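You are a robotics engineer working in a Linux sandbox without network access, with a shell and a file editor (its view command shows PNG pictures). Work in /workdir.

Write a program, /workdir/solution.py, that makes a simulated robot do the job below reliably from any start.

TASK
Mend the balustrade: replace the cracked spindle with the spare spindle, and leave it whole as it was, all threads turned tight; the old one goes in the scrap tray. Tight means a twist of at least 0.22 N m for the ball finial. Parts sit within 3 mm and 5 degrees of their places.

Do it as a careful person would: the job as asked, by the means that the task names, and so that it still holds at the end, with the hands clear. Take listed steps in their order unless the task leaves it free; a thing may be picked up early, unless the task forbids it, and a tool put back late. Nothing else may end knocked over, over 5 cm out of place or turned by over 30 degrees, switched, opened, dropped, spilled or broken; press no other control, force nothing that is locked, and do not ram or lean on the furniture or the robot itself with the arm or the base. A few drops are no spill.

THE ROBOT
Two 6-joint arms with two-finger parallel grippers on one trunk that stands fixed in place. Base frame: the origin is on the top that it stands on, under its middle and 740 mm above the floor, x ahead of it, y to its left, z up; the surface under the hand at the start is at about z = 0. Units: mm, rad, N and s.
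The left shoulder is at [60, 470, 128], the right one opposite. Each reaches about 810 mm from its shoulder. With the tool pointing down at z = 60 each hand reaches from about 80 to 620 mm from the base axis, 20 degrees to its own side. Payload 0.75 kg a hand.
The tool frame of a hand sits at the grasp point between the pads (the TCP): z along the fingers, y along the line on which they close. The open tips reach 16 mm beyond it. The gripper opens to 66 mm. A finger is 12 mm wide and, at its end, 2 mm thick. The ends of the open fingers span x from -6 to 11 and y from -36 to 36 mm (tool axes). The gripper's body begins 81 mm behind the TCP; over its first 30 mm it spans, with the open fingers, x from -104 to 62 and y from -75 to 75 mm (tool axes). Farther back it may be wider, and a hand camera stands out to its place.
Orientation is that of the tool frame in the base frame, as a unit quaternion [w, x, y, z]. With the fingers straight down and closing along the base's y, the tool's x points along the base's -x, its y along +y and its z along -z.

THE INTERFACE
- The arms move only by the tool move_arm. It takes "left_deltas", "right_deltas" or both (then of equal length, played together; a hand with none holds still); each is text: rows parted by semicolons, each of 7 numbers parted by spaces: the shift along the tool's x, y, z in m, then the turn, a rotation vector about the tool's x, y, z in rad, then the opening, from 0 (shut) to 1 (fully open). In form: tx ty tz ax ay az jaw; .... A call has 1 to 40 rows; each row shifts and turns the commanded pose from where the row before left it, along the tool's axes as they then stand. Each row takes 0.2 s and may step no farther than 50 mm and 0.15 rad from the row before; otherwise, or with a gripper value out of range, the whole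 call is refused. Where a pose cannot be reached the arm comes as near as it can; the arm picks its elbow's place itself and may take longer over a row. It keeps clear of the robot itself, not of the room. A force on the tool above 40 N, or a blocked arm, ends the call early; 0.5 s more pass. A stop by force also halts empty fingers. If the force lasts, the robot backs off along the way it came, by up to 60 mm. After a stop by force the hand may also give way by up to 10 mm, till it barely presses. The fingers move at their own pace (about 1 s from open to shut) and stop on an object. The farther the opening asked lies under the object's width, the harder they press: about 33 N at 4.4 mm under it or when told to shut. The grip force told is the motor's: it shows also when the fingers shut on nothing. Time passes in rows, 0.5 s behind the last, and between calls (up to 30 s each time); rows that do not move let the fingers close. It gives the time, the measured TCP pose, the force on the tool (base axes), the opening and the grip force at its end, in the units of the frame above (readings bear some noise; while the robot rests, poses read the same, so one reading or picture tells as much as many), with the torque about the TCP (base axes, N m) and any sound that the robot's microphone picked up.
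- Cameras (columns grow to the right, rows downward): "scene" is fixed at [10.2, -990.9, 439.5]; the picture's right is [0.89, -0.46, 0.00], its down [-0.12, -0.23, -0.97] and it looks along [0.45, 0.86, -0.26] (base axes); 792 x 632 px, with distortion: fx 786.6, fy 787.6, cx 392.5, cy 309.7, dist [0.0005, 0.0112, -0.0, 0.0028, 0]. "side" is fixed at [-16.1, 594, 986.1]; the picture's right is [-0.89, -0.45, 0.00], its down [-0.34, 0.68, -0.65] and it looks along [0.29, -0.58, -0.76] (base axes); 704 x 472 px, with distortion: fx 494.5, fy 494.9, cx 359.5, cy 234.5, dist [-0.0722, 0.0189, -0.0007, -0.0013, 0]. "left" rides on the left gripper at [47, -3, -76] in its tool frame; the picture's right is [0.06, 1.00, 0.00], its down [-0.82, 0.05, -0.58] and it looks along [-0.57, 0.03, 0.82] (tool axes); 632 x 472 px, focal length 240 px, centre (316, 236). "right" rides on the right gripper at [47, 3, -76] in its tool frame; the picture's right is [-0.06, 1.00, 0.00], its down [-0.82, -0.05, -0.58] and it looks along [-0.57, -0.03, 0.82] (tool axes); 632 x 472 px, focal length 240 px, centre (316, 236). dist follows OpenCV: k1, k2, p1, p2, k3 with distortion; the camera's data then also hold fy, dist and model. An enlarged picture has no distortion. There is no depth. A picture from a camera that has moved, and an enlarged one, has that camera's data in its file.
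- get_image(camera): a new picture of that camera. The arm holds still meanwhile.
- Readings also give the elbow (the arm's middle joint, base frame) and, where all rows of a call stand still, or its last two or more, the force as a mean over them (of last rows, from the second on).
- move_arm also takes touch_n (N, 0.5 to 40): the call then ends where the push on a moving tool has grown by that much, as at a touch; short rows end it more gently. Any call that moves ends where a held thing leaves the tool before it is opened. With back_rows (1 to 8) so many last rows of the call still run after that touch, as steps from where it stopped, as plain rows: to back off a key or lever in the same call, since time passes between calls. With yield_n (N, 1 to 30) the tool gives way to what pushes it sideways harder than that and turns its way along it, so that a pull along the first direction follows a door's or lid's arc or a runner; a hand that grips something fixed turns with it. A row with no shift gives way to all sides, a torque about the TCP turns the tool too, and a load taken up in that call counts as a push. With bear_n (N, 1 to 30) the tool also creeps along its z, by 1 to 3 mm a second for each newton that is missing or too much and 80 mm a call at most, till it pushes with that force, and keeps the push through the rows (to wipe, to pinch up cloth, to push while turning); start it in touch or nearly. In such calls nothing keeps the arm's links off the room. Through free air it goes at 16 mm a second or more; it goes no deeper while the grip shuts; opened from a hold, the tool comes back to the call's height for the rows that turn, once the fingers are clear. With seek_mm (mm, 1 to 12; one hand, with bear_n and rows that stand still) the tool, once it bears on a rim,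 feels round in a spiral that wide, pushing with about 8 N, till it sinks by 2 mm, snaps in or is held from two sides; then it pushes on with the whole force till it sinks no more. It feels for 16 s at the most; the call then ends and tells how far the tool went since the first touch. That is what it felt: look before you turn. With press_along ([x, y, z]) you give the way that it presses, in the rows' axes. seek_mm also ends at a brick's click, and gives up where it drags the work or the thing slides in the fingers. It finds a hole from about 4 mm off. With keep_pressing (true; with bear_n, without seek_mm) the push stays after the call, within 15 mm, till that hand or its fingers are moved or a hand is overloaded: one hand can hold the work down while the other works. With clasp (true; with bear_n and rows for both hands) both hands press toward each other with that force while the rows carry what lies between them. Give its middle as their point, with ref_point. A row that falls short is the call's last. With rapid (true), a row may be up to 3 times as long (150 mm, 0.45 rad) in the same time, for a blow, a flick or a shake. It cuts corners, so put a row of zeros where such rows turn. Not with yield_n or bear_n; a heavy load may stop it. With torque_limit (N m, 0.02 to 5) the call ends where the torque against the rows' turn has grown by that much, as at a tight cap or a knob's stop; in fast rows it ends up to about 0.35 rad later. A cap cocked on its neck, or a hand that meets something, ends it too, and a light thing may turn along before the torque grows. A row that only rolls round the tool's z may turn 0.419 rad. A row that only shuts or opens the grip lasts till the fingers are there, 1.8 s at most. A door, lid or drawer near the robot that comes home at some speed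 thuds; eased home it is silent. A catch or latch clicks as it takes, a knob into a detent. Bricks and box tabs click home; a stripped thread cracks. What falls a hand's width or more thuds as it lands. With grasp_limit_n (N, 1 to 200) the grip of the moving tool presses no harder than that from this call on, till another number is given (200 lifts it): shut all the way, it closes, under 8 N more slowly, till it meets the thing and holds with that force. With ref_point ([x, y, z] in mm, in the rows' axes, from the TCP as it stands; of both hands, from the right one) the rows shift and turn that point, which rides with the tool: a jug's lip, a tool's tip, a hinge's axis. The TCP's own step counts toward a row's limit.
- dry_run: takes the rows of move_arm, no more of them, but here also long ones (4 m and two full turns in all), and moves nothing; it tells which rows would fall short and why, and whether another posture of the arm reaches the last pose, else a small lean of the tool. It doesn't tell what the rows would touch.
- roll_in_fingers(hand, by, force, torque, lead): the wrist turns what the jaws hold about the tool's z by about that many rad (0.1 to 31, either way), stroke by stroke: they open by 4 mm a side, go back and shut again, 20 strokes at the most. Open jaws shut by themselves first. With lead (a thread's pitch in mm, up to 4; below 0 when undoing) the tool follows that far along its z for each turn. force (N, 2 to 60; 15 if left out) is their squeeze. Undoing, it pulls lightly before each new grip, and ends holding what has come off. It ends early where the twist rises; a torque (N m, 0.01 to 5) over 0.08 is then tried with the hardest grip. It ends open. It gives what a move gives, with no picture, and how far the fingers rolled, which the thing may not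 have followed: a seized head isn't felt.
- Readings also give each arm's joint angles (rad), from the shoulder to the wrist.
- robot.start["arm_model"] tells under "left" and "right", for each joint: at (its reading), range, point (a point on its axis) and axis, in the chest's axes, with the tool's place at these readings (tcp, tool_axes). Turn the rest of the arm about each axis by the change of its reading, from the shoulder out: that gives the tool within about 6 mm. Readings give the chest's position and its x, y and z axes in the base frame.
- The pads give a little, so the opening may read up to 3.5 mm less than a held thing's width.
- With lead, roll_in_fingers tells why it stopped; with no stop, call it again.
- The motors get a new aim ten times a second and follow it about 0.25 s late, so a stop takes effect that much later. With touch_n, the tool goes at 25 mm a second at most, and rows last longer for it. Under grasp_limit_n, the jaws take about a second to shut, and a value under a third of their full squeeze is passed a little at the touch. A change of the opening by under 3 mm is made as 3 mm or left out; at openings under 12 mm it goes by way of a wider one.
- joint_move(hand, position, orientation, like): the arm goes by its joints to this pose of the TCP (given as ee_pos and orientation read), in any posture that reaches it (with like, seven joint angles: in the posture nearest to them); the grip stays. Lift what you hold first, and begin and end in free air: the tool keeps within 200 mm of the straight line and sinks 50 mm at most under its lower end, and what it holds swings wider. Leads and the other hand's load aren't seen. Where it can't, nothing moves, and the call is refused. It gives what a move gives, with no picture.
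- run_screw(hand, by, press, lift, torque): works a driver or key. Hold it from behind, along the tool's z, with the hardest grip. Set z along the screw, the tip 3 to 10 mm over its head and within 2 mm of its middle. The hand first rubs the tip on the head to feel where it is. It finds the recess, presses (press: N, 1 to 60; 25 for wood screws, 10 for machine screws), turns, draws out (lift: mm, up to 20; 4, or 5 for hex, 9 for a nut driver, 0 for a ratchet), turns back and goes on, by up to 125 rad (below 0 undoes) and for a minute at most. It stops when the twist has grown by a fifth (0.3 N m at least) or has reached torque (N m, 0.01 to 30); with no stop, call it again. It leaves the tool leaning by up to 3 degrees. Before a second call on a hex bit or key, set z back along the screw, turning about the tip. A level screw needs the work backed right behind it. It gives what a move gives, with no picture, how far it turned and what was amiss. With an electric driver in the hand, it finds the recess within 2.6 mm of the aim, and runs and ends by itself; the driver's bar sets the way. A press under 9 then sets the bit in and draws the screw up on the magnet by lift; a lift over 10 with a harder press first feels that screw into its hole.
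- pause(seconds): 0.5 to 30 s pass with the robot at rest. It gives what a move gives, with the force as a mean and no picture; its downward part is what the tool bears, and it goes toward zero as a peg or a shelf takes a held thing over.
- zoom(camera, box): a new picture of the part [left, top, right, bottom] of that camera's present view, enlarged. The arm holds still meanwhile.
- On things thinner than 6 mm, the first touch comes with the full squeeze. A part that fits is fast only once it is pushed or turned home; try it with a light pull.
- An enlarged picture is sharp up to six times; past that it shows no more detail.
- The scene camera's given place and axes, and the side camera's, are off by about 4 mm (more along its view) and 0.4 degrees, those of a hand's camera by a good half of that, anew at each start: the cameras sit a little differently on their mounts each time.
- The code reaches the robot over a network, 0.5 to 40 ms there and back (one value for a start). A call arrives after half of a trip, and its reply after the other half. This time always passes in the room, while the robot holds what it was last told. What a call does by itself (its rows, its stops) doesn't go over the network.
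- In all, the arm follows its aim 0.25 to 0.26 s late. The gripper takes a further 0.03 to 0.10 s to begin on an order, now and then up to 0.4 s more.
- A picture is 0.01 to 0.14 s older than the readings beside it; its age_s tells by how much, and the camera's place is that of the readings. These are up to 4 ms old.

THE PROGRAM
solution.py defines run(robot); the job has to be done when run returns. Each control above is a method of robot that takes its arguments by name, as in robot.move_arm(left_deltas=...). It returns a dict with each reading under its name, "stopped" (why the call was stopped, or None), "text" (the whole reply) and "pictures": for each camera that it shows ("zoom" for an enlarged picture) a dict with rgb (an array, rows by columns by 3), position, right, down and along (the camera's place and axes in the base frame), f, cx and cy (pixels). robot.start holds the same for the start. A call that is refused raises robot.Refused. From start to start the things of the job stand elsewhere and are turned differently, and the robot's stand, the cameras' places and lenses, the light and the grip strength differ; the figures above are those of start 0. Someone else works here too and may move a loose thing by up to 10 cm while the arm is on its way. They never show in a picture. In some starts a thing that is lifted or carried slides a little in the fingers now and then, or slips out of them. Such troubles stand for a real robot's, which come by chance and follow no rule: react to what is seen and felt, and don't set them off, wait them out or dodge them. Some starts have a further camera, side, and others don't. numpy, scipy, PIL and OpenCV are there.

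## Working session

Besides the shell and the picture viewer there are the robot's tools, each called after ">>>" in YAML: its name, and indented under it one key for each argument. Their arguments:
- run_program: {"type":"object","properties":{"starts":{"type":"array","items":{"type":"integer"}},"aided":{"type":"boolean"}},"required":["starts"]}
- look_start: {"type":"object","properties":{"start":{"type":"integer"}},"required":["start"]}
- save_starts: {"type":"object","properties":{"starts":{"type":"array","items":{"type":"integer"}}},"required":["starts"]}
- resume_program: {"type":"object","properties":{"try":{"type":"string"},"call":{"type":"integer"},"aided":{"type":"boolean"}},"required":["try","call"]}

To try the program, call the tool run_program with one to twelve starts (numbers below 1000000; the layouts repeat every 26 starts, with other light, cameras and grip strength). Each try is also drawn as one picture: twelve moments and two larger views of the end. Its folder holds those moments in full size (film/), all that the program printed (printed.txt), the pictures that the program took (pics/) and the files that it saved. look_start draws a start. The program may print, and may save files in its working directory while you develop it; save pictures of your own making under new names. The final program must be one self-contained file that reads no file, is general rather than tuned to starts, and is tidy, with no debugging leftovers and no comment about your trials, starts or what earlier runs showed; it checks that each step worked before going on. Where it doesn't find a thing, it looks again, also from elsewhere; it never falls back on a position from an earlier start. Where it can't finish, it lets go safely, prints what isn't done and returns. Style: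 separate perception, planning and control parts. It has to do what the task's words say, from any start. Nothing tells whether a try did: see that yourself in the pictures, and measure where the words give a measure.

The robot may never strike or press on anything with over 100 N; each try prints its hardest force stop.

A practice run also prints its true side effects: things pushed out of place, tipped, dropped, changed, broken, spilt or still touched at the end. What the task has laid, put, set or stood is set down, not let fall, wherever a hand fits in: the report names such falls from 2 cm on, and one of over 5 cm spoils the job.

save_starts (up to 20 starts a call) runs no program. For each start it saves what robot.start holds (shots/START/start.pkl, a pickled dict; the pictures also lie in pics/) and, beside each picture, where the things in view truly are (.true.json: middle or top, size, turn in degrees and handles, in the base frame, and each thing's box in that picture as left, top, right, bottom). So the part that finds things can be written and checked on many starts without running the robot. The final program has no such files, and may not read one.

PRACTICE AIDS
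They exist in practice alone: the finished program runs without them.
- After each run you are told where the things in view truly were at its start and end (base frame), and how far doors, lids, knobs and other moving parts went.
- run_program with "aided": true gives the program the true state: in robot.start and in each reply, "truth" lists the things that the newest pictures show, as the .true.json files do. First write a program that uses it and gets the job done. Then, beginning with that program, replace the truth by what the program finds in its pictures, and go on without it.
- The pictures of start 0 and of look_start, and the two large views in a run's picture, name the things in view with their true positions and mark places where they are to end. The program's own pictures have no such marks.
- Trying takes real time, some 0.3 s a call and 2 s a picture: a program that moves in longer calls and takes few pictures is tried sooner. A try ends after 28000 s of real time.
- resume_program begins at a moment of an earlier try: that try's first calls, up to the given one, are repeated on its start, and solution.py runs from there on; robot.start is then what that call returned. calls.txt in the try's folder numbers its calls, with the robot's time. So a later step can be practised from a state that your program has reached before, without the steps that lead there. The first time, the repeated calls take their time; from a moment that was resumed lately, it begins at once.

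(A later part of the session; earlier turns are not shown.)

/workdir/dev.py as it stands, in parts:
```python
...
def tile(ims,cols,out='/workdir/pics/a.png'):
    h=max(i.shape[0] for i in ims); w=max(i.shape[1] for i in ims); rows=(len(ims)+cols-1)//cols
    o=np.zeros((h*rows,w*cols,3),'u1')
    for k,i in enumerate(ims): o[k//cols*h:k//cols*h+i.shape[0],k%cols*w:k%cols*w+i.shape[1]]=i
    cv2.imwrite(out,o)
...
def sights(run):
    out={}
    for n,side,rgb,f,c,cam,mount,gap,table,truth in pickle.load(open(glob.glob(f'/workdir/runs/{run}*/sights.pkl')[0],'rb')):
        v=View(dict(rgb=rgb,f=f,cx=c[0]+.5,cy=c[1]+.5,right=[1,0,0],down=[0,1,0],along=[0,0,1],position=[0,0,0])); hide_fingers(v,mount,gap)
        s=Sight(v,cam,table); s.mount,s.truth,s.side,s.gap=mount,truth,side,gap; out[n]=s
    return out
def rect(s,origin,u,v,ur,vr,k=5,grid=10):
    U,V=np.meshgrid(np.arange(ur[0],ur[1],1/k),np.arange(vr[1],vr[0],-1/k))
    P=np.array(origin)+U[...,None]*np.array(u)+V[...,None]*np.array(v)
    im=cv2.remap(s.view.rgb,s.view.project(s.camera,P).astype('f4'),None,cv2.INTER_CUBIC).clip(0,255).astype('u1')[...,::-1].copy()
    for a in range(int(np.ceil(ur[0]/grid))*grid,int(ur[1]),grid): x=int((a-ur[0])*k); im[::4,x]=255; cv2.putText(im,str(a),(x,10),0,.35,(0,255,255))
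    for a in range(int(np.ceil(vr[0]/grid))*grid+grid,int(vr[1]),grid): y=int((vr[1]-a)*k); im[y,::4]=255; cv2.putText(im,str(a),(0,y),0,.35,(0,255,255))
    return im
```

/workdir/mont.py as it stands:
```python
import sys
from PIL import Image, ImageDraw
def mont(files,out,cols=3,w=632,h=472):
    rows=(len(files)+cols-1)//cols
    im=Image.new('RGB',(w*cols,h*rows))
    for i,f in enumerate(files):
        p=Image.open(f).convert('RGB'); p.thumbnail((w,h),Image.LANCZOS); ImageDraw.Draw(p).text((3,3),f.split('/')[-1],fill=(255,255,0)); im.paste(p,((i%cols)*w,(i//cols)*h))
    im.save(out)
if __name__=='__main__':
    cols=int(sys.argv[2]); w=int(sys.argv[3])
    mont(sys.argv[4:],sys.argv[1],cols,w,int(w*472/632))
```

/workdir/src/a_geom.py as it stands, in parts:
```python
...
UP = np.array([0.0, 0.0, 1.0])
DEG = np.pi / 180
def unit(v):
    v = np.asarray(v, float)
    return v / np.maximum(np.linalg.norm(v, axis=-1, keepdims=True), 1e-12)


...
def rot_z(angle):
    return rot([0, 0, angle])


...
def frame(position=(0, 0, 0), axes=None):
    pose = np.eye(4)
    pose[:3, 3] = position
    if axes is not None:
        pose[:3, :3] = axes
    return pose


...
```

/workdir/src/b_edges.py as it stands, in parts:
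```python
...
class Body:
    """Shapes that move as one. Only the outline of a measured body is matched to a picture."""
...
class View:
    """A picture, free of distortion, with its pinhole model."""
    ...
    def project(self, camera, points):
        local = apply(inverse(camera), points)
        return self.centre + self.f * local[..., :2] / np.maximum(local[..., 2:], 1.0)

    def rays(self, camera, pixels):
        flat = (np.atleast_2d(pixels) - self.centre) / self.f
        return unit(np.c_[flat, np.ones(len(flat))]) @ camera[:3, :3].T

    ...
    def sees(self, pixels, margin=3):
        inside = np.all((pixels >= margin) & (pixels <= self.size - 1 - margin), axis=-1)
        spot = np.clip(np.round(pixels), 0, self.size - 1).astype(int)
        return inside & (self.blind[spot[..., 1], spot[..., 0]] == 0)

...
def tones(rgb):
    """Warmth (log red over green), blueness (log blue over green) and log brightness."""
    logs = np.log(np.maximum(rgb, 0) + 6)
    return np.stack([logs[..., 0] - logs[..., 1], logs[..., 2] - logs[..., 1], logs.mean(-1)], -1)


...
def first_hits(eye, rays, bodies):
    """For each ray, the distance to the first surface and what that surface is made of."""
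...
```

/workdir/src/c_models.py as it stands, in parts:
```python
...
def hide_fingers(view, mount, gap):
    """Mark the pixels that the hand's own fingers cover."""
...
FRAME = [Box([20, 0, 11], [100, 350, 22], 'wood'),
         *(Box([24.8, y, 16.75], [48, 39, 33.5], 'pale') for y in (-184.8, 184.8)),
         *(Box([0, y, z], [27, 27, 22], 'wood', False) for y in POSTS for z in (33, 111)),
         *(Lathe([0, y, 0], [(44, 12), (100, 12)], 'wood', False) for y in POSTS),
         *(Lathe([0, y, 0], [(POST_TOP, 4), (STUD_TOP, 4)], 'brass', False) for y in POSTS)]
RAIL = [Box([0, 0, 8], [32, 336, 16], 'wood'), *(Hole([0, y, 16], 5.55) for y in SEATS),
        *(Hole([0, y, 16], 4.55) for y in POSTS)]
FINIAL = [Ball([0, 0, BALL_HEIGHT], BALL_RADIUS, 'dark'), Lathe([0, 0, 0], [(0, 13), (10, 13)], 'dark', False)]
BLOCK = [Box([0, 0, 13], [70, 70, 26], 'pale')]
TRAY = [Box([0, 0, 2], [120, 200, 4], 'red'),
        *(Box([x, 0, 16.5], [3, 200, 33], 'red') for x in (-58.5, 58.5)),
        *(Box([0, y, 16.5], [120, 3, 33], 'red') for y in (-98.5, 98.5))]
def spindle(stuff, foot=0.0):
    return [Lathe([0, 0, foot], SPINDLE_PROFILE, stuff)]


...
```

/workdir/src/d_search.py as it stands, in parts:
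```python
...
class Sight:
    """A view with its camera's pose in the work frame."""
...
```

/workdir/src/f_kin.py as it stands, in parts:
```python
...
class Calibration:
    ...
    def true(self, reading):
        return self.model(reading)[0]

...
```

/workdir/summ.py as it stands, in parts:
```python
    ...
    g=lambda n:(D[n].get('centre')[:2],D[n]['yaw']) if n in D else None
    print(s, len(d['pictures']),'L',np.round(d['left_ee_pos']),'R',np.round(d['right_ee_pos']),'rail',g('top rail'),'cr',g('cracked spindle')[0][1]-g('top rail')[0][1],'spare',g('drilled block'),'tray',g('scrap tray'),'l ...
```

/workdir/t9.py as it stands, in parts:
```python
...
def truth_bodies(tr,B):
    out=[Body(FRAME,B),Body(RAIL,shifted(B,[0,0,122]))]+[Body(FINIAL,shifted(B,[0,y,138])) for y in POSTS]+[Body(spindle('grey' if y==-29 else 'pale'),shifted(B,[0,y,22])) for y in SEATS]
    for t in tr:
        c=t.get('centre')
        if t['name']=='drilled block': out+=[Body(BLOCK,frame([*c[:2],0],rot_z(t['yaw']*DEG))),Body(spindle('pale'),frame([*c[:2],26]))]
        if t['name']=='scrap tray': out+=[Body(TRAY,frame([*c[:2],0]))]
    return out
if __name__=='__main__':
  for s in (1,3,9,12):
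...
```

```bash
cd /workdir && for s in 13 25; do echo == $s; grep -v "^ " runs/011_start$s/log.txt | grep -v "locate\|search wood\|route" | cut -c1-210 | head -12; done; echo == 8; grep -A60 ">> discard" runs/011_start8/log.txt | grep -v "^ \|refine grey" | cut -c1-200 | head -32
```

```text
== 13
[0] >> survey []
[45]   search red ['0.59 [  0.  330.4] 0', '0.50 [ 12.2 342.6] 172', '0.45 [ 12.2 367.1] 7']
[45]   refine red [ -0.5 345.   -1.9] rv[ 0.  0. -0.] corr [-0.5 14.6 -1.9] [ 0.  0. -0.] n 576 share 0.72 | mid [ -0.5 345.   14.6] scrap tray [  0. 345.  18.] yaw -90.0 tilt 0
[45]   refine red [ -0.5 345.   -1.9] rv[  0.   0. 180.] corr [-12.7   2.4  -1.9] [0.  0.  7.5] n 575 share 0.72 | mid [ -0.5 345.   14.6] scrap tray [  0. 345.  18.] yaw -90.0 tilt 0
[45]   refine red [ -0.4 345.   -1.9] rv[ 0.  0. -0.] corr [-12.7 -22.1  -1.9] [ 0.   0.  -7.5] n 580 share 0.73 | mid [ -0.4 345.   14.6] scrap tray [  0. 345.  18.] yaw -90.0 tilt 0
[45]   search pale ['0.25 [-119.6 -150.8] 75', '0.23 [-119.6 -161.2] 45', '0.22 [-130.  -150.8] 0']
[45] TROUBLE in survey the block with the spare was not found
[45] Traceback (most recent call last):
<run_path>.Trouble: the block with the spare was not found

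[45] END spindle [ 0. 87. 71.] yaw -90.0 tilt 0; spindle [ 0. 29. 71.] yaw -90.0 tilt 0; spare spindle [-126. -156.   75.] yaw -102.0 tilt 0; spindle [  0. -87.  71.] yaw -90.0 tilt 0; top rail [  0.   0. 130.]
== 25
[0] >> survey []
[43]   search red ['0.60 [  0.  330.4] 0', '0.54 [ 12.2 330.4] 172', '0.49 [ 12.2 403.8] 0']
[43]   refine red [ -0.1 344.9  -2. ] rv[0.  0.  0.1] corr [-0.1 14.5 -2. ] [0.  0.  0.1] n 365 share 0.54 | mid [ -0.1 344.9  14.5] scrap tray [  0. 345.  18.] yaw -90.0 tilt 0
[43]   refine red [ -0.1 344.9  -2. ] rv[  -0.    -0.  -179.9] corr [-12.4  14.5  -2. ] [0.  0.  7.6] n 363 share 0.54 | mid [ -0.1 344.9  14.5] scrap tray [  0. 345.  18.] yaw -90.0 tilt 0
[43]   refine red [ -0.2 409.2  -0.9] rv[0.  0.  0.6] corr [-12.4   5.5  -0.9] [0.  0.  0.6] n 162 share 0.24 | mid [ -0.2 409.2  15.6] scrap tray [  0. 345.  18.] yaw -90.0 tilt 0
[43] TROUBLE in survey the tray was not found
[43] Traceback (most recent call last):
<run_path>.Trouble: the tray was not found

[43] END spindle [ 0. 87. 71.] yaw -90.0 tilt 0; spindle [ 0. 29. 71.] yaw -90.0 tilt 0; spare spindle [  74. -330.   75.] yaw -103.0 tilt 0; spindle [  0. -87.  71.] yaw -90.0 tilt 0; top rail [  0.   0. 130.]
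== 8
[260] >> discard []
[260] >> reach_for ['left']
[261]   route left [-65  81 221] [ -4 -13 196] -> [ -4.5 -13.1 155.8] face -74.2 tilt 22.0 room inf 40
[265]   locate [ -3.1 -12.6 157.2] face -74.4 tilt 22.3 corr [0.4 0.5 0.1] [-0.  -0.1  0. ] n 225 share 0.99
[271]   took cracked spindle gap 16.8 grip [35.5  0.8 86.8] rv[ -97.4 -128.2   19.1] [0.9 1.  1.  0.7 0.9 0.7]
[278]   locate [ -1.9 -28.7 153.9] face -74.4 tilt 22.4 corr [ 0.2 -0.  -0.6] [0.1 0.  0.1] n 123 share 1.00
[278]   route left [ -2 -29 174] [-60 -29 174] [-60 345 230] [  1 345 230] -> [  0.7 344.8 230. ] face -52.6 tilt 0.0 room 18 30
[283]   locate [  0.9 345.6 230.5] face -52.9 tilt 0.3 corr [0. 0. 0.] [-0. -0. -0.] n 0 share 0.00
[283]   search red ['0.28 [ -5.4 351. ] 165', '0.21 [-17.7 400.2] 90', '0.20 [  6.9 387.9] 165']
[283]   route left [  1 346 230] [  1 345 230] -> [  0.7 344.8 230. ] face 47.4 tilt 0.0 room 147 99
[286]   locate [  0.8 344.7 229.9] face 47.6 tilt 0.3 corr [ 0.2 -0.2  0.2] [-0.1 -0.   0.1] n 14 share 1.00
[286]   search red ['0.28 [  6.9 338.7] 15', '0.24 [ -5.4 289.4] 97', '0.22 [ -5.4 338.7] 45']
[286]   route left [  1 345 230] -> [  0.7 344.8 230. ] face -152.6 tilt 0.0 room 150 99
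[288]   locate [ -0.4 345.7 229.1] face -152.6 tilt 0.2 corr [ 0.4 -0.3  0.2] [-0.1 -0.1 -0. ] n 83 share 0.88
[288]   search red ['0.21 [ 19.2 400.2] 90', '0.21 [  6.9 363.3] 7', '0.19 [  6.9 326.4] 7']
[288] TROUBLE in discard the tray was not found
[288] Traceback (most recent call last):
<run_path>.Trouble: the tray was not found

[288] END spindle [ 0. 87. 71.] yaw -90.0 tilt 0; spindle [ 0. 29. 71.] yaw -90.0 tilt 0; spare spindle [  74. -267.   75.] yaw -96.0 tilt 0; spindle [  0. -87.  71.] yaw -90.0 tilt 0; top rail [-107.
```

```bash
cd /workdir && for s in 11 9; do echo == $s; grep -A22 ">> fit_rail" runs/011_start$s/log.txt | cut -c1-230 | head -11; done; echo == 16; grep -A42 ">> lift_rail" runs/011_start16/log.txt | grep -v "^ " | cut -c1-230 | head -24
```

```text
== 11
[335] >> fit_rail []
[335] >> find ['']
[335]   route right [ -1 -32 190] [142 -58 190] -> [141.6 -57.5 150. ] face 44.7 tilt 0.0 room inf 39
[340]   locate [142.1 -57.7 152.3] face 44.4 tilt 0.1 corr [ 0.4 -0.   0.8] [ 0.2  0.1 -0.2] n 103 share 0.93
[340]   search wood ['0.50 [141.6 -57.5] 0', '0.49 [ 141.6 -116.2] 0', '0.46 [141.6 -82.7] 0']
[340]   refine wood [142.2 -57.6  -1.4] rv[ 0.   0.  -0.2] corr [ 0.5 -0.1 -1.4] [ 0.   0.  -0.2] n 178 share 0.87 | mid [142.2 -57.6   6.6] top rail [142. -58.   8.] yaw -90.0 tilt 0
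[340]   refine wood [ 142.  -115.6   -1.5] rv[ 0.   0.  -0.2] corr [ 0.3  0.6 -1.5] [ 0.   0.  -0.2] n 179 share 0.87 | mid [ 142.  -115.6    6.5] top rail [142. -58.   8.] yaw -90.0 tilt 0
[340]   refine wood [142.4 -82.7  -2.5] rv[ 0.   0.  -0.2] corr [ 0.8 -0.  -2.5] [ 0.   0.  -0.2] n 134 share 0.62 | mid [142.4 -82.7   5.5] top rail [142. -58.   8.] yaw -90.0 tilt 0
[340] >> reach_for ['right']
[341]   route right [141 -58 152] [ 60 -58 152] [  60 -116  120] [ 142 -116  120] -> [ 142.  -115.6   59.5] face -90.2 tilt 0.0 room 14 5
[346]   locate [ 142.9 -114.3   60.8] face -90.2 tilt 0.3 corr [-0.5 -0.   0.2] [-0.   0.1 -0. ] n 43 share 1.00
== 9
[345] >> fit_rail []
[345] >> find ['']
[345]   route right [  0 -33 190] [142 -67 190] -> [142.4 -67.4 150. ] face 43.4 tilt 0.0 room inf 53
[350]   locate [142.6 -67.5 151.9] face 43.3 tilt 0.4 corr [ 0.2 -0.   0.2] [ 0.   0.  -0.1] n 89 share 0.99
[350]   search wood ['0.40 [ 142.4 -126.1] 0', '0.38 [142.4 -67.4] 0', '0.36 [142.4 -25.4] 0']
[350]   refine wood [ 143.  -125.6   -1.2] rv[0.  0.  0.2] corr [ 0.5  0.5 -1.2] [0.  0.  0.2] n 205 share 1.00 | mid [ 143.  -125.6    6.8] top rail [142. -68.   8.] yaw -90.0 tilt 0
[350]   refine wood [142.7 -67.6  -1.1] rv[0.  0.  0.2] corr [ 0.3 -0.2 -1.1] [0.  0.  0.2] n 205 share 0.99 | mid [142.7 -67.6   6.9] top rail [142. -68.   8.] yaw -90.0 tilt 0
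[350]   refine wood [142.7 -25.4  -1.4] rv[0.  0.  0.2] corr [ 0.3  0.  -1.4] [0.  0.  0.2] n 138 share 0.72 | mid [142.7 -25.4   6.6] top rail [142. -68.   8.] yaw -90.0 tilt 0
[350] >> reach_for ['right']
[351]   route right [142 -68 151] [ 143 -126   60] -> [ 143.  -125.6   59.5] face 90.2 tilt 0.0 room 53 35
[353]   locate [ 143.  -123.4   61.5] face 90.3 tilt 0.3 corr [-0.  -0.4  0.8] [0.2 0.1 0.1] n 106 share 0.82
== 16
[231] >> lift_rail []
[231] >> reach_for ['right']
[232]   route right [-156  -87  209] [  0   0 209] -> [  0.    0.  181.5] face 90.0 tilt 0.0 room 93 39
[237]   locate [  0.1   0.4 179.3] face 89.9 tilt 0.2 corr [-1.   0.1  0. ] [ 0.2 -0.1  0. ] n 260 share 0.95
[243]   took rail gap 31.3 grip [ 0.  -0.4 17. ] rv[-127.1  127.1   -0.1] [0.8 1.  0.8 0.8 0.8 0.8]
[252]   locate [ -0.2  -0.8 181.2] face 90.0 tilt 0.1 corr [-0.1 -0.  -0.1] [-0.  0. -0.] n 49 share 1.00
[252]   refine wood [ -0.1  -0.5 164.3] rv[-0.   0.1 -0. ] corr [-0.4  0.3 -0. ] [-0.2  0.4 -0. ] n 257 share 0.90 | mid [ -0.1  -0.5 172.3] top rail [ -1.   0. 172.] yaw -90.0 tilt 0
[252] >> park ['right']
[252]   route right [  0  -1 322] [-238  -48  322] -> [-237.5  -47.8   42. ] face 90.0 tilt 0.2 room 36 35
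[259]   CALL move_arm {'grasp_limit_n': 200} | heard: thud stopped in row 6 (right hand): the held thing left the tool; the commanded pose is now the measured one | F [-1.2, 1.3, 0.8] M [-0.01, -0.02, -0.01] gap 0.0 26.1
[259] TROUBLE in park the rail slipped out of the fingers
[259] TROUBLE in lift_rail the rail slipped out of the fingers
[259] Traceback (most recent call last):
<run_path>.Trouble: the rail slipped out of the fingers
```

```bash
cd /workdir && ls runs/011_start8/o28[368]_look.jpg runs/011_start11/o34[06]_look.jpg; python3 mont.py pics/a.png 3 520 runs/011_start8/o28[368]_look.jpg runs/011_start11/o34[06]_look.jpg runs/011_start16/end.jpg; sed -n 252,260p runs/011_start16/calls.txt
```

```text
runs/011_start11/o340_look.jpg
runs/011_start11/o346_look.jpg
runs/011_start8/o283_look.jpg
runs/011_start8/o286_look.jpg
runs/011_start8/o288_look.jpg
252 510.5 s get_image
253 514.0 s move_arm
254 514.7 s move_arm
255 517.9 s move_arm
256 518.8 s move_arm
257 519.6 s move_arm
258 520.4 s move_arm
259 522.0 s move_arm
260 522.0 s get_image
```

View /workdir/pics/a.png

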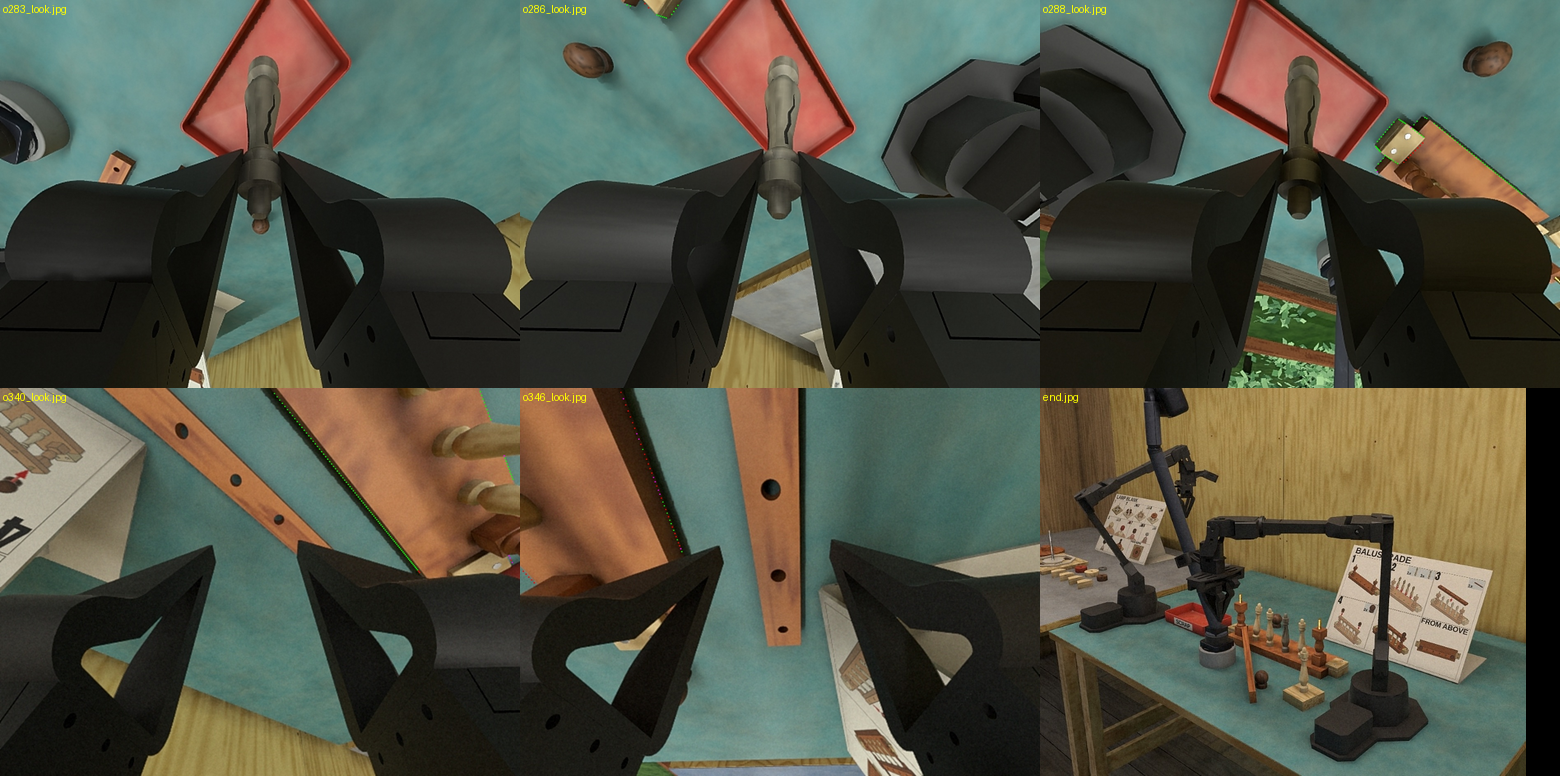

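```bash
cd /workdir && cat > colours.py <<'E'
exec(open('/workdir/dev.py').read())
def true_bodies(truth,B):
    out=[Body(FRAME,np.eye(4))]
    for t in truth:
        if 'centre' not in t: continue
        c=np.array(t['centre'])-B; n=t['name']; yaw=(t['yaw']+90)*DEG
        if t.get('tilt',0)>3: continue
        if n=='top rail': out.append(Body(RAIL,frame(c-8*UP,rot_z(yaw))))
        elif n=='ball finial': out.append(Body(FINIAL,frame(c-21.5*UP)))
        elif 'spindle' in n: out.append(Body(spindle('grey' if 'crack' in n else 'pale'),frame(c-49*UP)))
        elif n=='drilled block': out.append(Body(BLOCK,frame(c-13*UP,rot_z(yaw))))
        elif n=='scrap tray': out.append(Body(TRAY,frame(c*[1,1,0],rot_z(yaw))))
    return out
if __name__=='__main__':
    data={}
    for run in sorted(glob.glob('runs/01[01]_start*')):
        name=run.split('/')[1]
        S={}
        for n,side,rgb,f,c,cam,mount,gap,table,truth in pickle.load(open(run+'/sights.pkl','rb')):
            v=View(dict(rgb=rgb,f=f,cx=c[0]+.5,cy=c[1]+.5,right=[1,0,0],down=[0,1,0],along=[0,0,1],position=[0,0,0])); hide_fingers(v,mount,gap)
            s=Sight(v,cam,table); s.truth=truth; S[n]=s
        if not S: continue
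        t0=[t for t in next(iter(S.values())).truth if t['name']=='top rail'][0]; B=np.array([*t0['centre'][:2],0])
        for n,s in S.items():
            px=np.mgrid[4:628:4,4:468:4].reshape(2,-1).T; rays=s.view.rays(s.camera,px)
            d,st=first_hits(s.camera[:3,3],rays,true_bodies(s.truth,B))
            g=st.reshape(156,116); ok=np.ones(g.shape,bool)
            for a,b in ((1,0),(-1,0),(0,1),(0,-1)): ok&=np.roll(g,(a,b),(0,1))==g
            ok=ok.ravel()&s.view.sees(px)
            P=s.camera[:3,3]+rays*(-s.camera[2,3]/np.minimum(rays[:,2:],-1e-3))
            ok&=(st!='table')|((np.abs(P[:,0]-20)<130)&(np.abs(P[:,1])<330))
            for k in set(st[ok]):
                m=ok&(st==k); T=s.tones[px[m,1],px[m,0]]
                data.setdefault((k,name),[]).append(T[np.random.permutation(len(T))[:300]])
    pickle.dump(data,open('/tmp/col.pkl','wb'))
    cols=dict(table=(90,90,0),wood=(0,110,255),dark=(90,0,90),pale=(0,220,220),grey=(200,200,200),red=(0,0,255))
    ims=[]
    for axis,(lo,hi) in ((1,(-0.8,0.3)),(2,(-1.6,0.8))):
        im=np.zeros((500,760,3),'u1')
        for (k,name),T in sorted(data.items(),key=lambda a:np.random.rand()):
            if k not in cols: continue
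            T=np.vstack(T); T=T[np.random.permutation(len(T))[:900]]
            x=np.clip((T[:,0]+.3)*400,0,759).astype(int); y=np.clip((hi-T[:,axis])/(hi-lo)*500,0,499).astype(int); im[y,x]=cols[k]
        for v in np.arange(-.2,1.6,.2): cv2.putText(im,'%.1f'%v,(int((v+.3)*400),495),0,.4,(255,255,255))
        for v in np.arange(lo,hi,.2): cv2.putText(im,'%.1f'%v,(0,int((hi-v)/(hi-lo)*500)),0,.4,(255,255,255))
        ims.append(im)
    tile(ims,2)
    for k in cols:
        print(k,' '.join('%s'%np.median(np.vstack(T),0) for (kk,name),T in data.items() if kk==k).replace('  ',' '))
E
python3 colours.py
```

```text
table [-0.  -0.  -0.03] [ 0. 0. -0.] [0.01 0.  0.03] [0. 0. 0.] [ 0.  -0.  -0.02] [ 0.01 0.01 -0.08] [ 0.01 -0.  -0.02] [ 0.01 0.01 -0.03] [ 0.01 -0.  -0.06] [ 0.  0.  -0.03] [ 0.01 0.01 -0.02] [ 0.01 0.  -0.05] [ 0.01 0.  -0.03] [ 0.01 0.  -0.02]
wood [ 0.74 -0.37 -0.21] [ 0.74 -0.37 -0.22] [ 0.73 -0.35 -0.16] [ 0.73 -0.38 -0.19] [ 0.74 -0.35 -0.19] [ 0.74 -0.34 -0.11] [ 0.77 -0.41 -0.17] [ 0.73 -0.33 -0.15] [ 0.77 -0.39 -0.17] [ 0.76 -0.39 -0.22] [ 0.74 -0.34 -0.04] [ 0.74 -0.36 -0.23] [ 0.74 -0.34 -0.16] [ 0.77 -0.39 -0.19]
dark [ 0.59 -0.25 -0.81] [ 0.59 -0.22 -0.79] [ 0.61 -0.24 -0.73] [ 0.61 -0.27 -0.77] [ 0.59 -0.22 -0.74] [ 0.63 -0.27 -0.6 ] [ 0.61 -0.24 -0.62] [ 0.61 -0.24 -0.81] [ 0.63 -0.26 -0.69] [ 0.62 -0.25 -0.68] [ 0.6 -0.22 -0.52] [ 0.61 -0.27 -0.9 ] [ 0.61 -0.27 -0.87] [ 0.62 -0.28 -0.78]
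pale [ 0.45 -0.3  0.09] [ 0.44 -0.28 0.04] [ 0.45 -0.29 0.09] [ 0.43 -0.3  0.01] [ 0.44 -0.28 0.07] [ 0.45 -0.29 0.15] [ 0.45 -0.28 0.22] [ 0.46 -0.31 0.01] [ 0.46 -0.3  0.16] [ 0.46 -0.3  0.12] [ 0.44 -0.28 0.18] [ 0.45 -0.29 -0.01] [ 0.46 -0.3 -0.02] [ 0.46 -0.3  0.12]
grey [ 0.37 -0.16 -0.56] [ 0.36 -0.11 -0.58] [ 0.38 -0.13 -0.68] [ 0.37 -0.16 -0.68] [ 0.36 -0.11 -0.57] [ 0.35 -0.08 -0.27] [ 0.48 -0.32 -0.86] [ 0.41 -0.14 -0.37] [ 0.38 -0.11 -0.34] [ 0.4 -0.18 -0.84] [ 0.4 -0.19 -0.86] [ 0.38 -0.16 -0.51]
red [ 1.08 -0.15 -0.36] [ 1.01 -0.11 -0.22] [ 1.06 -0.13 -0.29] [ 1.02 -0.13 -0.29] [ 1.05 -0.13 -0.34] [ 1.05 -0.11 -0.28] [ 1.06 -0.14 -0.32] [ 1.05 -0.13 -0.26] [ 1.14 -0.15 -0.36] [ 1.06 -0.13 -0.31] [ 1.02 -0.11 -0.21] [ 1.06 -0.14 -0.36] [ 0.94 -0.11 -0.26] [ 1.03 -0.13 -0.28]
```

View /workdir/pics/a.png

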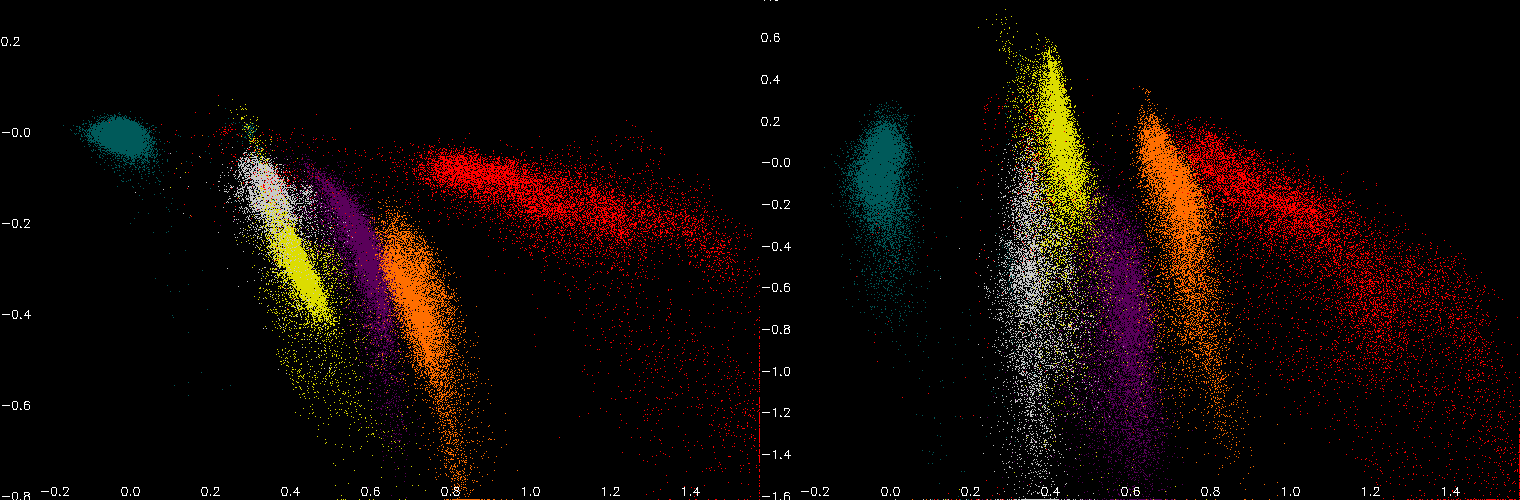

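```bash
cd /workdir && cat > scan.py <<'E'
import re,glob,sys,numpy as np
for run in sorted(glob.glob(f'runs/{sys.argv[1]}_start*'),key=lambda r:int(r.split('start')[1])):
    L=open(run+'/log.txt').read().split('\n'); step=''; offers={}; notes=[]; prev=''; k=0
    for l in L:
        m=re.match(r'\[(\d+)\] >> (\w+)',l)
        if m:
            if m[2] in('fit_spare','fit_rail','screw_on'): k+=1; step=m[2][-4:]+str(k)
            elif m[2] in ('unscrew','lift_rail','discard'): step=m[2]
            if m[2]=='offer': offers[step]=offers.get(step,0)+1
        m=re.match(r'\[(\d+)\]\s+load (\S+).* corr \[(.*?)\] \[(.*?)\] (.*)',l) or (' locate ' in prev and re.match(r'\[(\d+)\]\s+refine (\w+).* corr \[(.*?)\] \[(.*?)\] (n \d+ share \S+)',l))
        if m:
            a=np.array(m[3].split(),float); b=np.array(m[4].split(),float)
            if np.abs(a).max()>2.5 or np.abs(b).max()>2.5: notes.append(f'  [{m[1]}] {step} {m[2]} corr {a} {b} {m[5][:110]}')
        if 'CALL' in l and 'torque' not in l or 'TROUBLE' in l: notes.append('  '+l[:200])
        prev=l
    print(run.split('/')[1],offers); print('\n'.join(notes[:int(sys.argv[2]) if len(sys.argv)>2 else 6])) if notes else 0
E
python3 scan.py 011 5; grep -B1 -A14 "CALL.*torque" runs/011_start21/log.txt | tail -22 | cut -c1-200
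```

```text
011_start1 {'pare1': 1, 'rail2': 1, 'w_on3': 1, 'w_on4': 1}
011_start5 {'pare1': 1, 'rail2': 1, 'w_on3': 1, 'w_on4': 1}
  [493] w_on4 dark corr [ 1.1 -0.3  3.4] [ 0. -0. -0.] n 34 share 0.94
011_start8 {}
  [288] TROUBLE in discard the tray was not found
011_start9 {'pare1': 1, 'rail2': 1}
  [387] rail2 wood corr [ 0.  -0.6  0.2] [-3.2 -0.2  0. ] n 202 share 0.99
  [387] TROUBLE in fit_rail the rail did not go home
011_start11 {'pare1': 1, 'rail2': 2}
  [391] TROUBLE in fit_rail the rail did not go home
011_start12 {'pare1': 1, 'rail2': 1, 'w_on3': 1, 'w_on4': 1}
011_start13 {}
  [45] TROUBLE in survey the block with the spare was not found
011_start14 {'pare1': 1, 'rail2': 1, 'w_on3': 1, 'w_on4': 1}
  [506] w_on4 dark corr [-0.5  0.6  2.6] [-0.  0. -0.] n 33 share 0.94
011_start16 {}
  [259]   CALL move_arm {'grasp_limit_n': 200} | heard: thud stopped in row 6 (right hand): the held thing left the tool; the commanded pose is now the measured one | F [-1.2, 1.3, 0.8] M [-0.01, -0.02,
  [259] TROUBLE in park the rail slipped out of the fingers
  [259] TROUBLE in lift_rail the rail slipped out of the fingers
011_start21 {'pare1': 1, 'rail2': 1, 'w_on3': 1, 'w_on4': 1}
011_start24 {'pare1': 1, 'rail2': 1, 'w_on3': 2, 'w_on4': 1}
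  [404] w_on3 dark corr [-0.5 -0.7  2.7] [-0. -0.  0.] n 36 share 0.88
011_start25 {}
  [43] TROUBLE in survey the tray was not found
[474]   twisted (-0.012,) [  -0.5 -143.9  163.6] face 121.2 tilt 0.5 [2.1, 1.0, 0.5] [0.07, -0.07, 0.05]
[475]   twisted (-0.012,) [  -0.5 -143.9  163.6] face 120.2 tilt 0.5 [1.7, 0.0, -0.7] [-0.03, -0.06, 0.09]
[476]   twisted (-0.012,) [  -0.5 -143.8  163.6] face 119.6 tilt 0.6 [1.7, 0.0, 0.2] [0.01, -0.07, 0.11]
[477]   twisted (-0.012,) [  -0.5 -143.8  163.6] face 119.2 tilt 0.6 [1.4, 0.6, -0.7] [-0.01, -0.02, 0.14]
[478]   twisted (-0.012,) [  -0.5 -143.8  163.6] face 118.4 tilt 0.6 [1.1, -0.3, -0.2] [-0.01, 0.0, 0.15]
[479]   twisted (-0.012,) [  -0.5 -143.8  163.6] face 117.8 tilt 0.6 [0.4, -0.6, -0.1] [0.02, -0.01, 0.19]
[480]   twisted (-0.012,) [  -0.4 -143.8  163.5] face 116.9 tilt 0.6 [1.6, 0.1, -0.2] [-0.01, -0.01, 0.24]
[481]   twisted (-0.012,) [  -0.4 -143.8  163.5] face 116.5 tilt 0.6 [1.4, 0.1, -0.4] [0.02, 0.01, 0.28]
[482]   twisted (-0.012,) [  -0.4 -143.8  163.5] face 115.8 tilt 0.6 [0.1, 0.2, 0.0] [0.01, -0.04, 0.23]
--
[588]   twisted (-4.6, -0.9151409227783982, 0.2) [ -0.3 145.  170. ] face 161.8 tilt 0.3 [-1.5, 0.2, -0.4] [0.13, -0.01, 0.08]
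[594]   CALL move_arm {'grasp_limit_n': 12, 'torque_limit': 0.15} | stopped in row 7 (left hand): the torque grew by the amount asked; the commanded pose is now the measured one | F [0.7, 0.5, 0.2] M 
[594]   twisted (-4.6, -0.9151409227783982, 0.2) [ -0.2 144.5 168. ] face 5.7 tilt 0.3 [0.7, 0.5, 0.2] [0.04, -0.01, -0.18]
[596]   twisted (-0.012,) [ -0.2 144.5 168. ] face 6.5 tilt 0.4 [0.1, 0.0, 0.3] [-0.09, -0.07, 0.03]
[597]   twisted (-0.012,) [ -0.1 144.5 168. ] face 6.4 tilt 0.4 [0.5, -0.8, 1.4] [-0.12, 0.0, 0.22]
[598]   twisted (-0.012,) [ -0.1 144.5 168. ] face 5.9 tilt 0.2 [-0.6, 1.1, 2.5] [-0.2, -0.05, 0.26]
[599]   twisted (-0.012,) [ -0.1 144.5 168. ] face 5.3 tilt 0.3 [-0.1, -0.2, 2.0] [-0.21, -0.01, 0.31]
[600]   twisted (-0.012,) [ -0.2 144.5 168. ] face 4.6 tilt 0.2 [0.1, 0.4, -0.2] [-0.11, -0.04, 0.29]
[601]   twisted (-0.012,) [ -0.1 144.5 168. ] face 3.8 tilt 0.3 [0.0, -1.0, 1.5] [0.2, 0.05, 0.36]
[604]   locate [ -0.2 145.5 212. ] face 3.0 tilt 0.2 corr [0.1 0.3 1. ] [-0.  0. -0.] n 182 share 0.98
[604]   route left [  0 145 211] [  2 518 330] -> [  1.6 517.6 329.9] face -30.3 tilt 0.1 room inf 93
[606] END spindle [ 0. 87. 71.] yaw -90.0 tilt 0; spindle [ 0. 29. 71.] yaw -90.0 tilt 0; spare spindle [  0. -29.  71.] yaw -46.0 tilt 0; spindle [  0. -87.  71.] yaw -90.0 tilt 0; top rail [  0.   0
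```

```bash
cd /workdir && cat > solution.py <<'E'
import numpy as np
def run(robot):
    out=[]
    for k in range(60):
        r=robot.move_arm(left_deltas='0 0 0 0 0 0.016 0',grasp_limit_n=200)
        t=[l for l in r['text'].split('\n') if 'heard' in l or 'stopped' in l]
        q=robot.move_arm(left_deltas='; '.join(['0 0 0 0 0 0 0']*6))
        t+=[l for l in q['text'].split('\n') if 'heard' in l or 'stopped' in l]
        out.append('%.3f:%.2f/%.2f%s'%(q['left_joint angles'][6],r['left_moment'][2],q['left_moment'][2],t or ''))
        if t and k>3 and 'crack' in str(t): break
    print(' '.join(out)); print([l for l in q['text'].split('\n') if 'mean' in l or 'moment' in l], q['left_finger_force'])
E
```

```text
(no output)
```

>>> resume_program:
  try: "011_start21"
  call: 595

```text
start 21: the program ran to its end; ended at 1270 s after 120 calls; force stops 0; side effects: gallery ball0 is still touched; picture: runs/012_start21/film.png
truly, at the start (base frame, mm): spindle middle [235.0, -13.0, 71.0], turned -90.0 degrees; spindle middle [235.0, -71.0, 71.0], turned -90.0 degrees; spare spindle middle [191.0, -375.0, 75.0], turned -100.0 degrees; spindle middle [235.0, -187.0, 71.0], turned -90.0 degrees; top rail middle [235.0, -100.0, 130.0], turned -90.0 degrees; ball finial middle [235.0, 45.0, 159.0], turned -90.0 degrees; ball finial middle [235.0, -245.0, 159.0], turned -90.0 degrees; cracked spindle middle [235.0, -129.0, 71.0], turned -90.0 degrees; gallery scrap top [235.0, 245.0, 4.0], turned -90.0 degrees; leaflet middle [471.0, -421.0, 133.0], turned -82.0 degrees; drilled block middle [191.0, -375.0, 13.0], turned -100.0 degrees; scrap tray middle [235.0, 245.0, 18.0], turned -90.0 degrees
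truly, at the end (base frame, mm): spindle middle [235.0, -13.0, 71.0], turned -90.0 degrees; spindle middle [235.0, -71.0, 71.0], turned -90.0 degrees; spare spindle middle [235.0, -129.0, 71.0], turned -46.0 degrees; spindle middle [235.0, -187.0, 71.0], turned -90.0 degrees; top rail middle [235.0, -100.0, 130.0], turned -90.0 degrees; ball finial middle [235.0, 45.0, 159.0], turned 78.0 degrees; ball finial middle [235.0, -245.0, 160.0], turned 89.0 degrees; cracked spindle middle [235.0, 250.0, 14.0], turned -2.0 degrees; gallery scrap top [235.0, 245.0, 4.0], turned -90.0 degrees; scrap tray middle [235.0, 245.0, 18.0], turned -90.0 degrees; drilled block middle [191.0, -375.0, 13.0], turned -100.0 degrees; leaflet middle [471.0, -421.0, 133.0], turned -82.0 degrees
1.290:0.13/0.07 1.276:0.30/0.21 1.265:0.30/0.24 1.255:0.30/0.28 1.232:0.38/0.27 1.222:0.40/0.29 1.203:0.41/0.32 1.183:0.45/0.32 1.175:0.42/0.33 1.155:0.46/0.33 1.138:0.44/0.31 1.117:0.44/0.33 1.107:0.43/0.29 1.087:0.40/0.32 1.070:0.37/0.27 1.059:0.38/0.28 1.040:0.38/0.28 1.018:0.36/0.24 1.005:0.30/0.28 0.993:0.30/0.23 0.972:0.28/0.18 0.953:0.13/0.12 0.935:0.19/0.16 0.923:0.16/0.12 0.908:0.22/0.17 0.894:0.26/0.24 0.880:0.29/0.20 0.866:0.34/0.24 0.852:0.38/0.29 0.831:0.41/0.30 0.817:0.43/0.35 0.796:0.51/0.35 0.789:0.50/0.37 0.773:0.54/0.44 0.757:0.55/0.41 0.744:0.61/0.47 0.728:0.61/0.45 0.709:0.61/0.51 0.696:0.61/0.48 0.670:0.54/0.45 0.658:0.57/0.51 0.644:0.59/0.44 0.628:0.61/0.46 0.611:0.57/0.46 0.595:0.54/0.45 0.578:0.58/0.42 0.560:0.56/0.45 0.545:0.50/0.40 0.525:0.51/0.41 0.511:0.51/0.41 0.496:0.59/0.41 0.485:0.54/0.40 0.471:0.54/0.43 0.452:0.53/0.42 0.429:0.29/0.22 0.415:0.32/0.25 0.398:0.32/0.27 0.380:0.27/0.24 0.368:0.31/0.22 0.354:0.30/0.26
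['left_mean force: [-3.5, 6.73, 0.07]', 'left_moment: [-0.14, 0.1, 0.26]', 'right_mean force: [0.18, -0.24, -0.05]', 'right_moment: [0.0, -0.03, -0.01]'] 29.7
```

```bash
cd /workdir && for s in 21 14 24 1 5 12; do grep "twisted (-4.6" runs/011_start$s/log.txt | awk '{printf "%s ", $NF}' | tr -d ']'; echo "| steps $(grep -c 'twisted (-0.012' runs/011_start$s/log.txt)"; done; grep -h "park\b" -A1 runs/011_start{21,14,24,1,5,12,8,9,11,16}/log.txt | grep route | sed 's/.*route//; s/\[.*->//' | cut -c1-70 | paste - - - ; python3 mont.py pics/a.png 2 704 start0/pics/000_side.png runs/011_start16/pics/000_scene.png
```

```text
0.05 0.07 0.07 0.09 0.06 0.09 0.05 0.06 -0.06 0.08 0.06 0.1 0.06 0.04 0.06 0.05 0.08 -0.18 | steps 36
0.07 0.05 0.08 0.09 0.07 0.05 0.07 0.0 -0.08 0.04 0.07 0.01 0.05 0.08 0.1 0.05 0.09 -0.08 | steps 12
0.04 0.07 0.05 0.06 0.02 0.02 0.06 0.05 0.08 -0.15 0.04 0.06 0.04 0.04 0.07 0.09 0.01 0.06 -0.09 | steps 11
0.08 0.09 0.1 0.02 0.06 0.09 0.08 0.06 -0.15 0.06 0.06 0.07 0.09 0.07 0.03 0.08 0.05 -0.15 | steps 9
0.07 0.07 0.09 0.07 0.08 0.05 0.09 0.06 -0.13 0.05 0.03 0.06 0.08 0.07 0.07 0.09 0.05 0.07 0.08 -0.08 | steps 8
0.06 0.03 0.05 0.05 0.08 0.05 0.05 0.07 -0.2 0.03 0.01 0.03 0.09 0.04 0.07 0.1 0.04 -0.18 | steps 8
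 left  [142.3 212.5  53.8] face -67.2 tilt 0.5 room 44 95	 right  [-157.1 -137.3   52.7] face 51.6 tilt 0.1 room 45 40	 right  [-107.5   12.4   44.2] face 89.8 tilt 0.2 room 21 28
 left  [-146.9  152.2   53.4] face -59.9 tilt 0.1 room 45 42	 right  [  72.8 -277.3   54.7] face 49.6 tilt 0.2 room 20 99	 right  [152.5 -67.9  46.7] face 90.0 tilt 0.4 room 58 91
 left  [-147.2  152.    50.6] face -61.5 tilt 0.4 room 30 42	 right  [-146.9 -146.4   52.2] face 62.1 tilt 0.3 room 20 38	 right  [ 192.3 -107.    45.4] face 110.1 tilt 0.1 room 44 32
 left  [142.2 213.2  52. ] face -67.6 tilt 0.2 room 50 94	 right  [ 153.8 -146.    50.7] face 52.5 tilt 0.6 room 40 55	 right  [-127.6  -57.    42.6] face 90.8 tilt 0.1 room 20 39
 left  [142.3 212.8  49.2] face -68.2 tilt 0.4 room 44 98	 right  [-156.2 -126.    53.1] face 52.1 tilt 0.1 room 20 46	 right  [-107.6  -37.3   44.1] face 90.1 tilt 0.2 room 21 42
 left  [-147.2  152.    53.1] face -60.5 tilt 0.1 room 45 42	 right  [ 112.8 -247.3   52.6] face 51.6 tilt 0.2 room 28 99	 right  [-127.5  -77.7   43.5] face 89.6 tilt 0.1 room 40 77
 left  [152.6 171.9  52.4] face -68.2 tilt 0.2 room 45 95	 right  [-156.9 -126.8   53.8] face 52.1 tilt 0.2 room 20 45	 right  [-107.6  -37.3   43.9] face 90.2 tilt 0.2 room 21 42
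 left  [-146.6  151.5   53.6] face -59.5 tilt 0.5 room 45 42	 right  [-157.5 -147.6   54.6] face 49.8 tilt 0.3 room 20 84	 right  [142.4 -68.   43.5] face 90.3 tilt 0.5 room 20 36
 left  [-147.9  153.6   52.5] face -59.1 tilt 0.3 room 40 46	 right  [  12.7 -287.6   52.7] face 50.8 tilt 0.1 room 25 78	 right  [142.5 -59.9  43.4] face 90.1 tilt 0.5 room 20 30
 left  [152.7 141.6  48.9] face -80.7 tilt 0.3 room 55 39	 right  [-157.3  -87.3   53.4] face 117.8 tilt 0.4 room 20 42	 right  [-237.5  -47.8   42. ] face 90.0 tilt 0.2 room 36 35
```

View /workdir/pics/a.png

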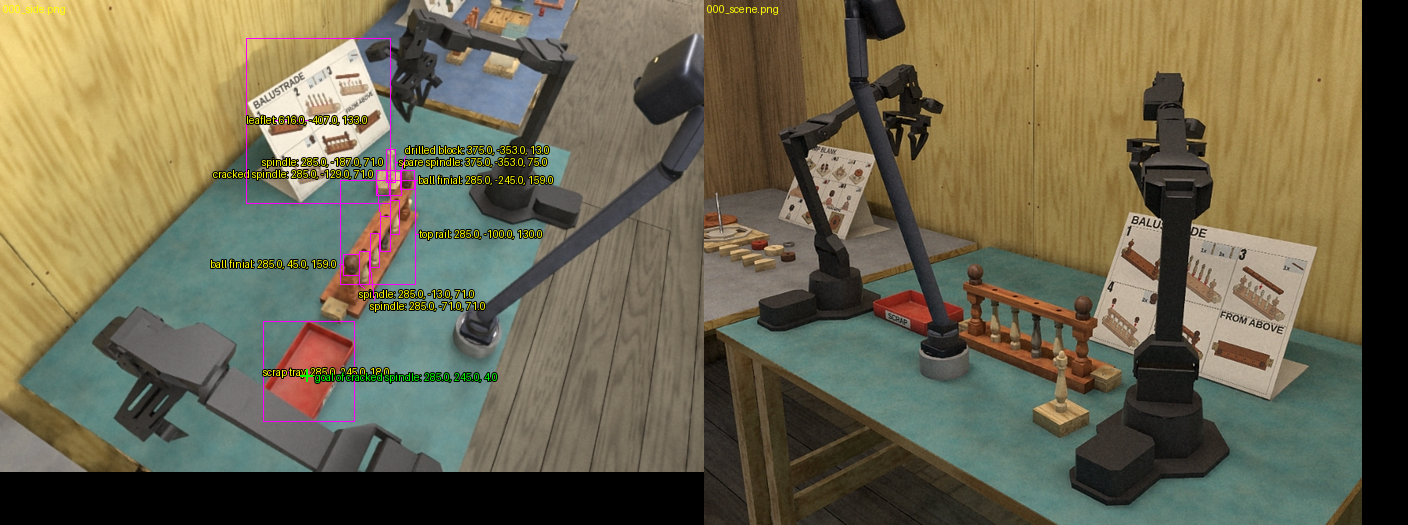

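```bash
cd /workdir && cat > /tmp/t.py <<'E'
exec(open('/workdir/dev.py').read())
out=[]
for run,B in (('011_start21',(235,-100,0)),('011_start12',(285,-50,0)),('011_start1/',(235,-100,0))):
    S=sights(run.rstrip('/')+('' if run[-1]!='/' else '/../011_start1/'))
    for n,s in S.items():
        for t in s.truth:
            if t['name']=='ball finial' and t['centre'][2]<25:
                c=np.array(t['centre'])-B; c[2]=0; e=s.camera[:3,3]-c
                px=s.view.project(s.camera,c+np.array([[0,0,0],[0,0,43],[20,0,20],[-20,0,20],[0,20,20],[0,-20,20]]))
                if s.view.sees(px).all() and (c-s.camera[:3,3])@s.camera[:3,2]>20: out.append((np.arctan2(e[2],np.hypot(*e[:2]))/DEG,np.linalg.norm(e),run,n,c,s))
out.sort(key=lambda a:a[0]+a[1]/8); ims=[]
for el,d,run,n,c,s in out[:4]:
    e=unit((s.camera[:3,3]-c)*[1,1,0]); u=np.cross(UP,e); print(round(el),round(d),run,n)
    ims.append(rect(s,c,u,UP,(-30,30),(-20,55),6))
tile(ims,4)
E
python3 /tmp/t.py; python3 - <<'E'
import cv2,json
im=cv2.imread('/workdir/shots/1/pics/000_scene.png'); T=json.load(open('/workdir/shots/1/pics/000_scene.true.json'))
T=T if isinstance(T,list) else T.get('things',T)
b=[t for t in T if t['name']=='ball finial'][-1]; b=b.get('box'); l,t,r,bt=[int(v) for v in b]
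c=cv2.resize(im[t-4:bt+8,l-6:r+6],None,fx=9,fy=9,interpolation=cv2.INTER_CUBIC); a=cv2.imread('/workdir/pics/a.png'); c=cv2.resize(c,(int(c.shape[1]*a.shape[0]/c.shape[0]),a.shape[0]))
cv2.imwrite('/workdir/pics/a.png',cv2.hconcat([a[:,:1080],c]))
E
```

```text
Traceback (most recent call last):
  File "/tmp/t.py", line 4, in <module>
    S=sights(run.rstrip('/')+('' if run[-1]!='/' else '/../011_start1/'))
  File "<string>", line 26, in sights
IndexError: list index out of range
```

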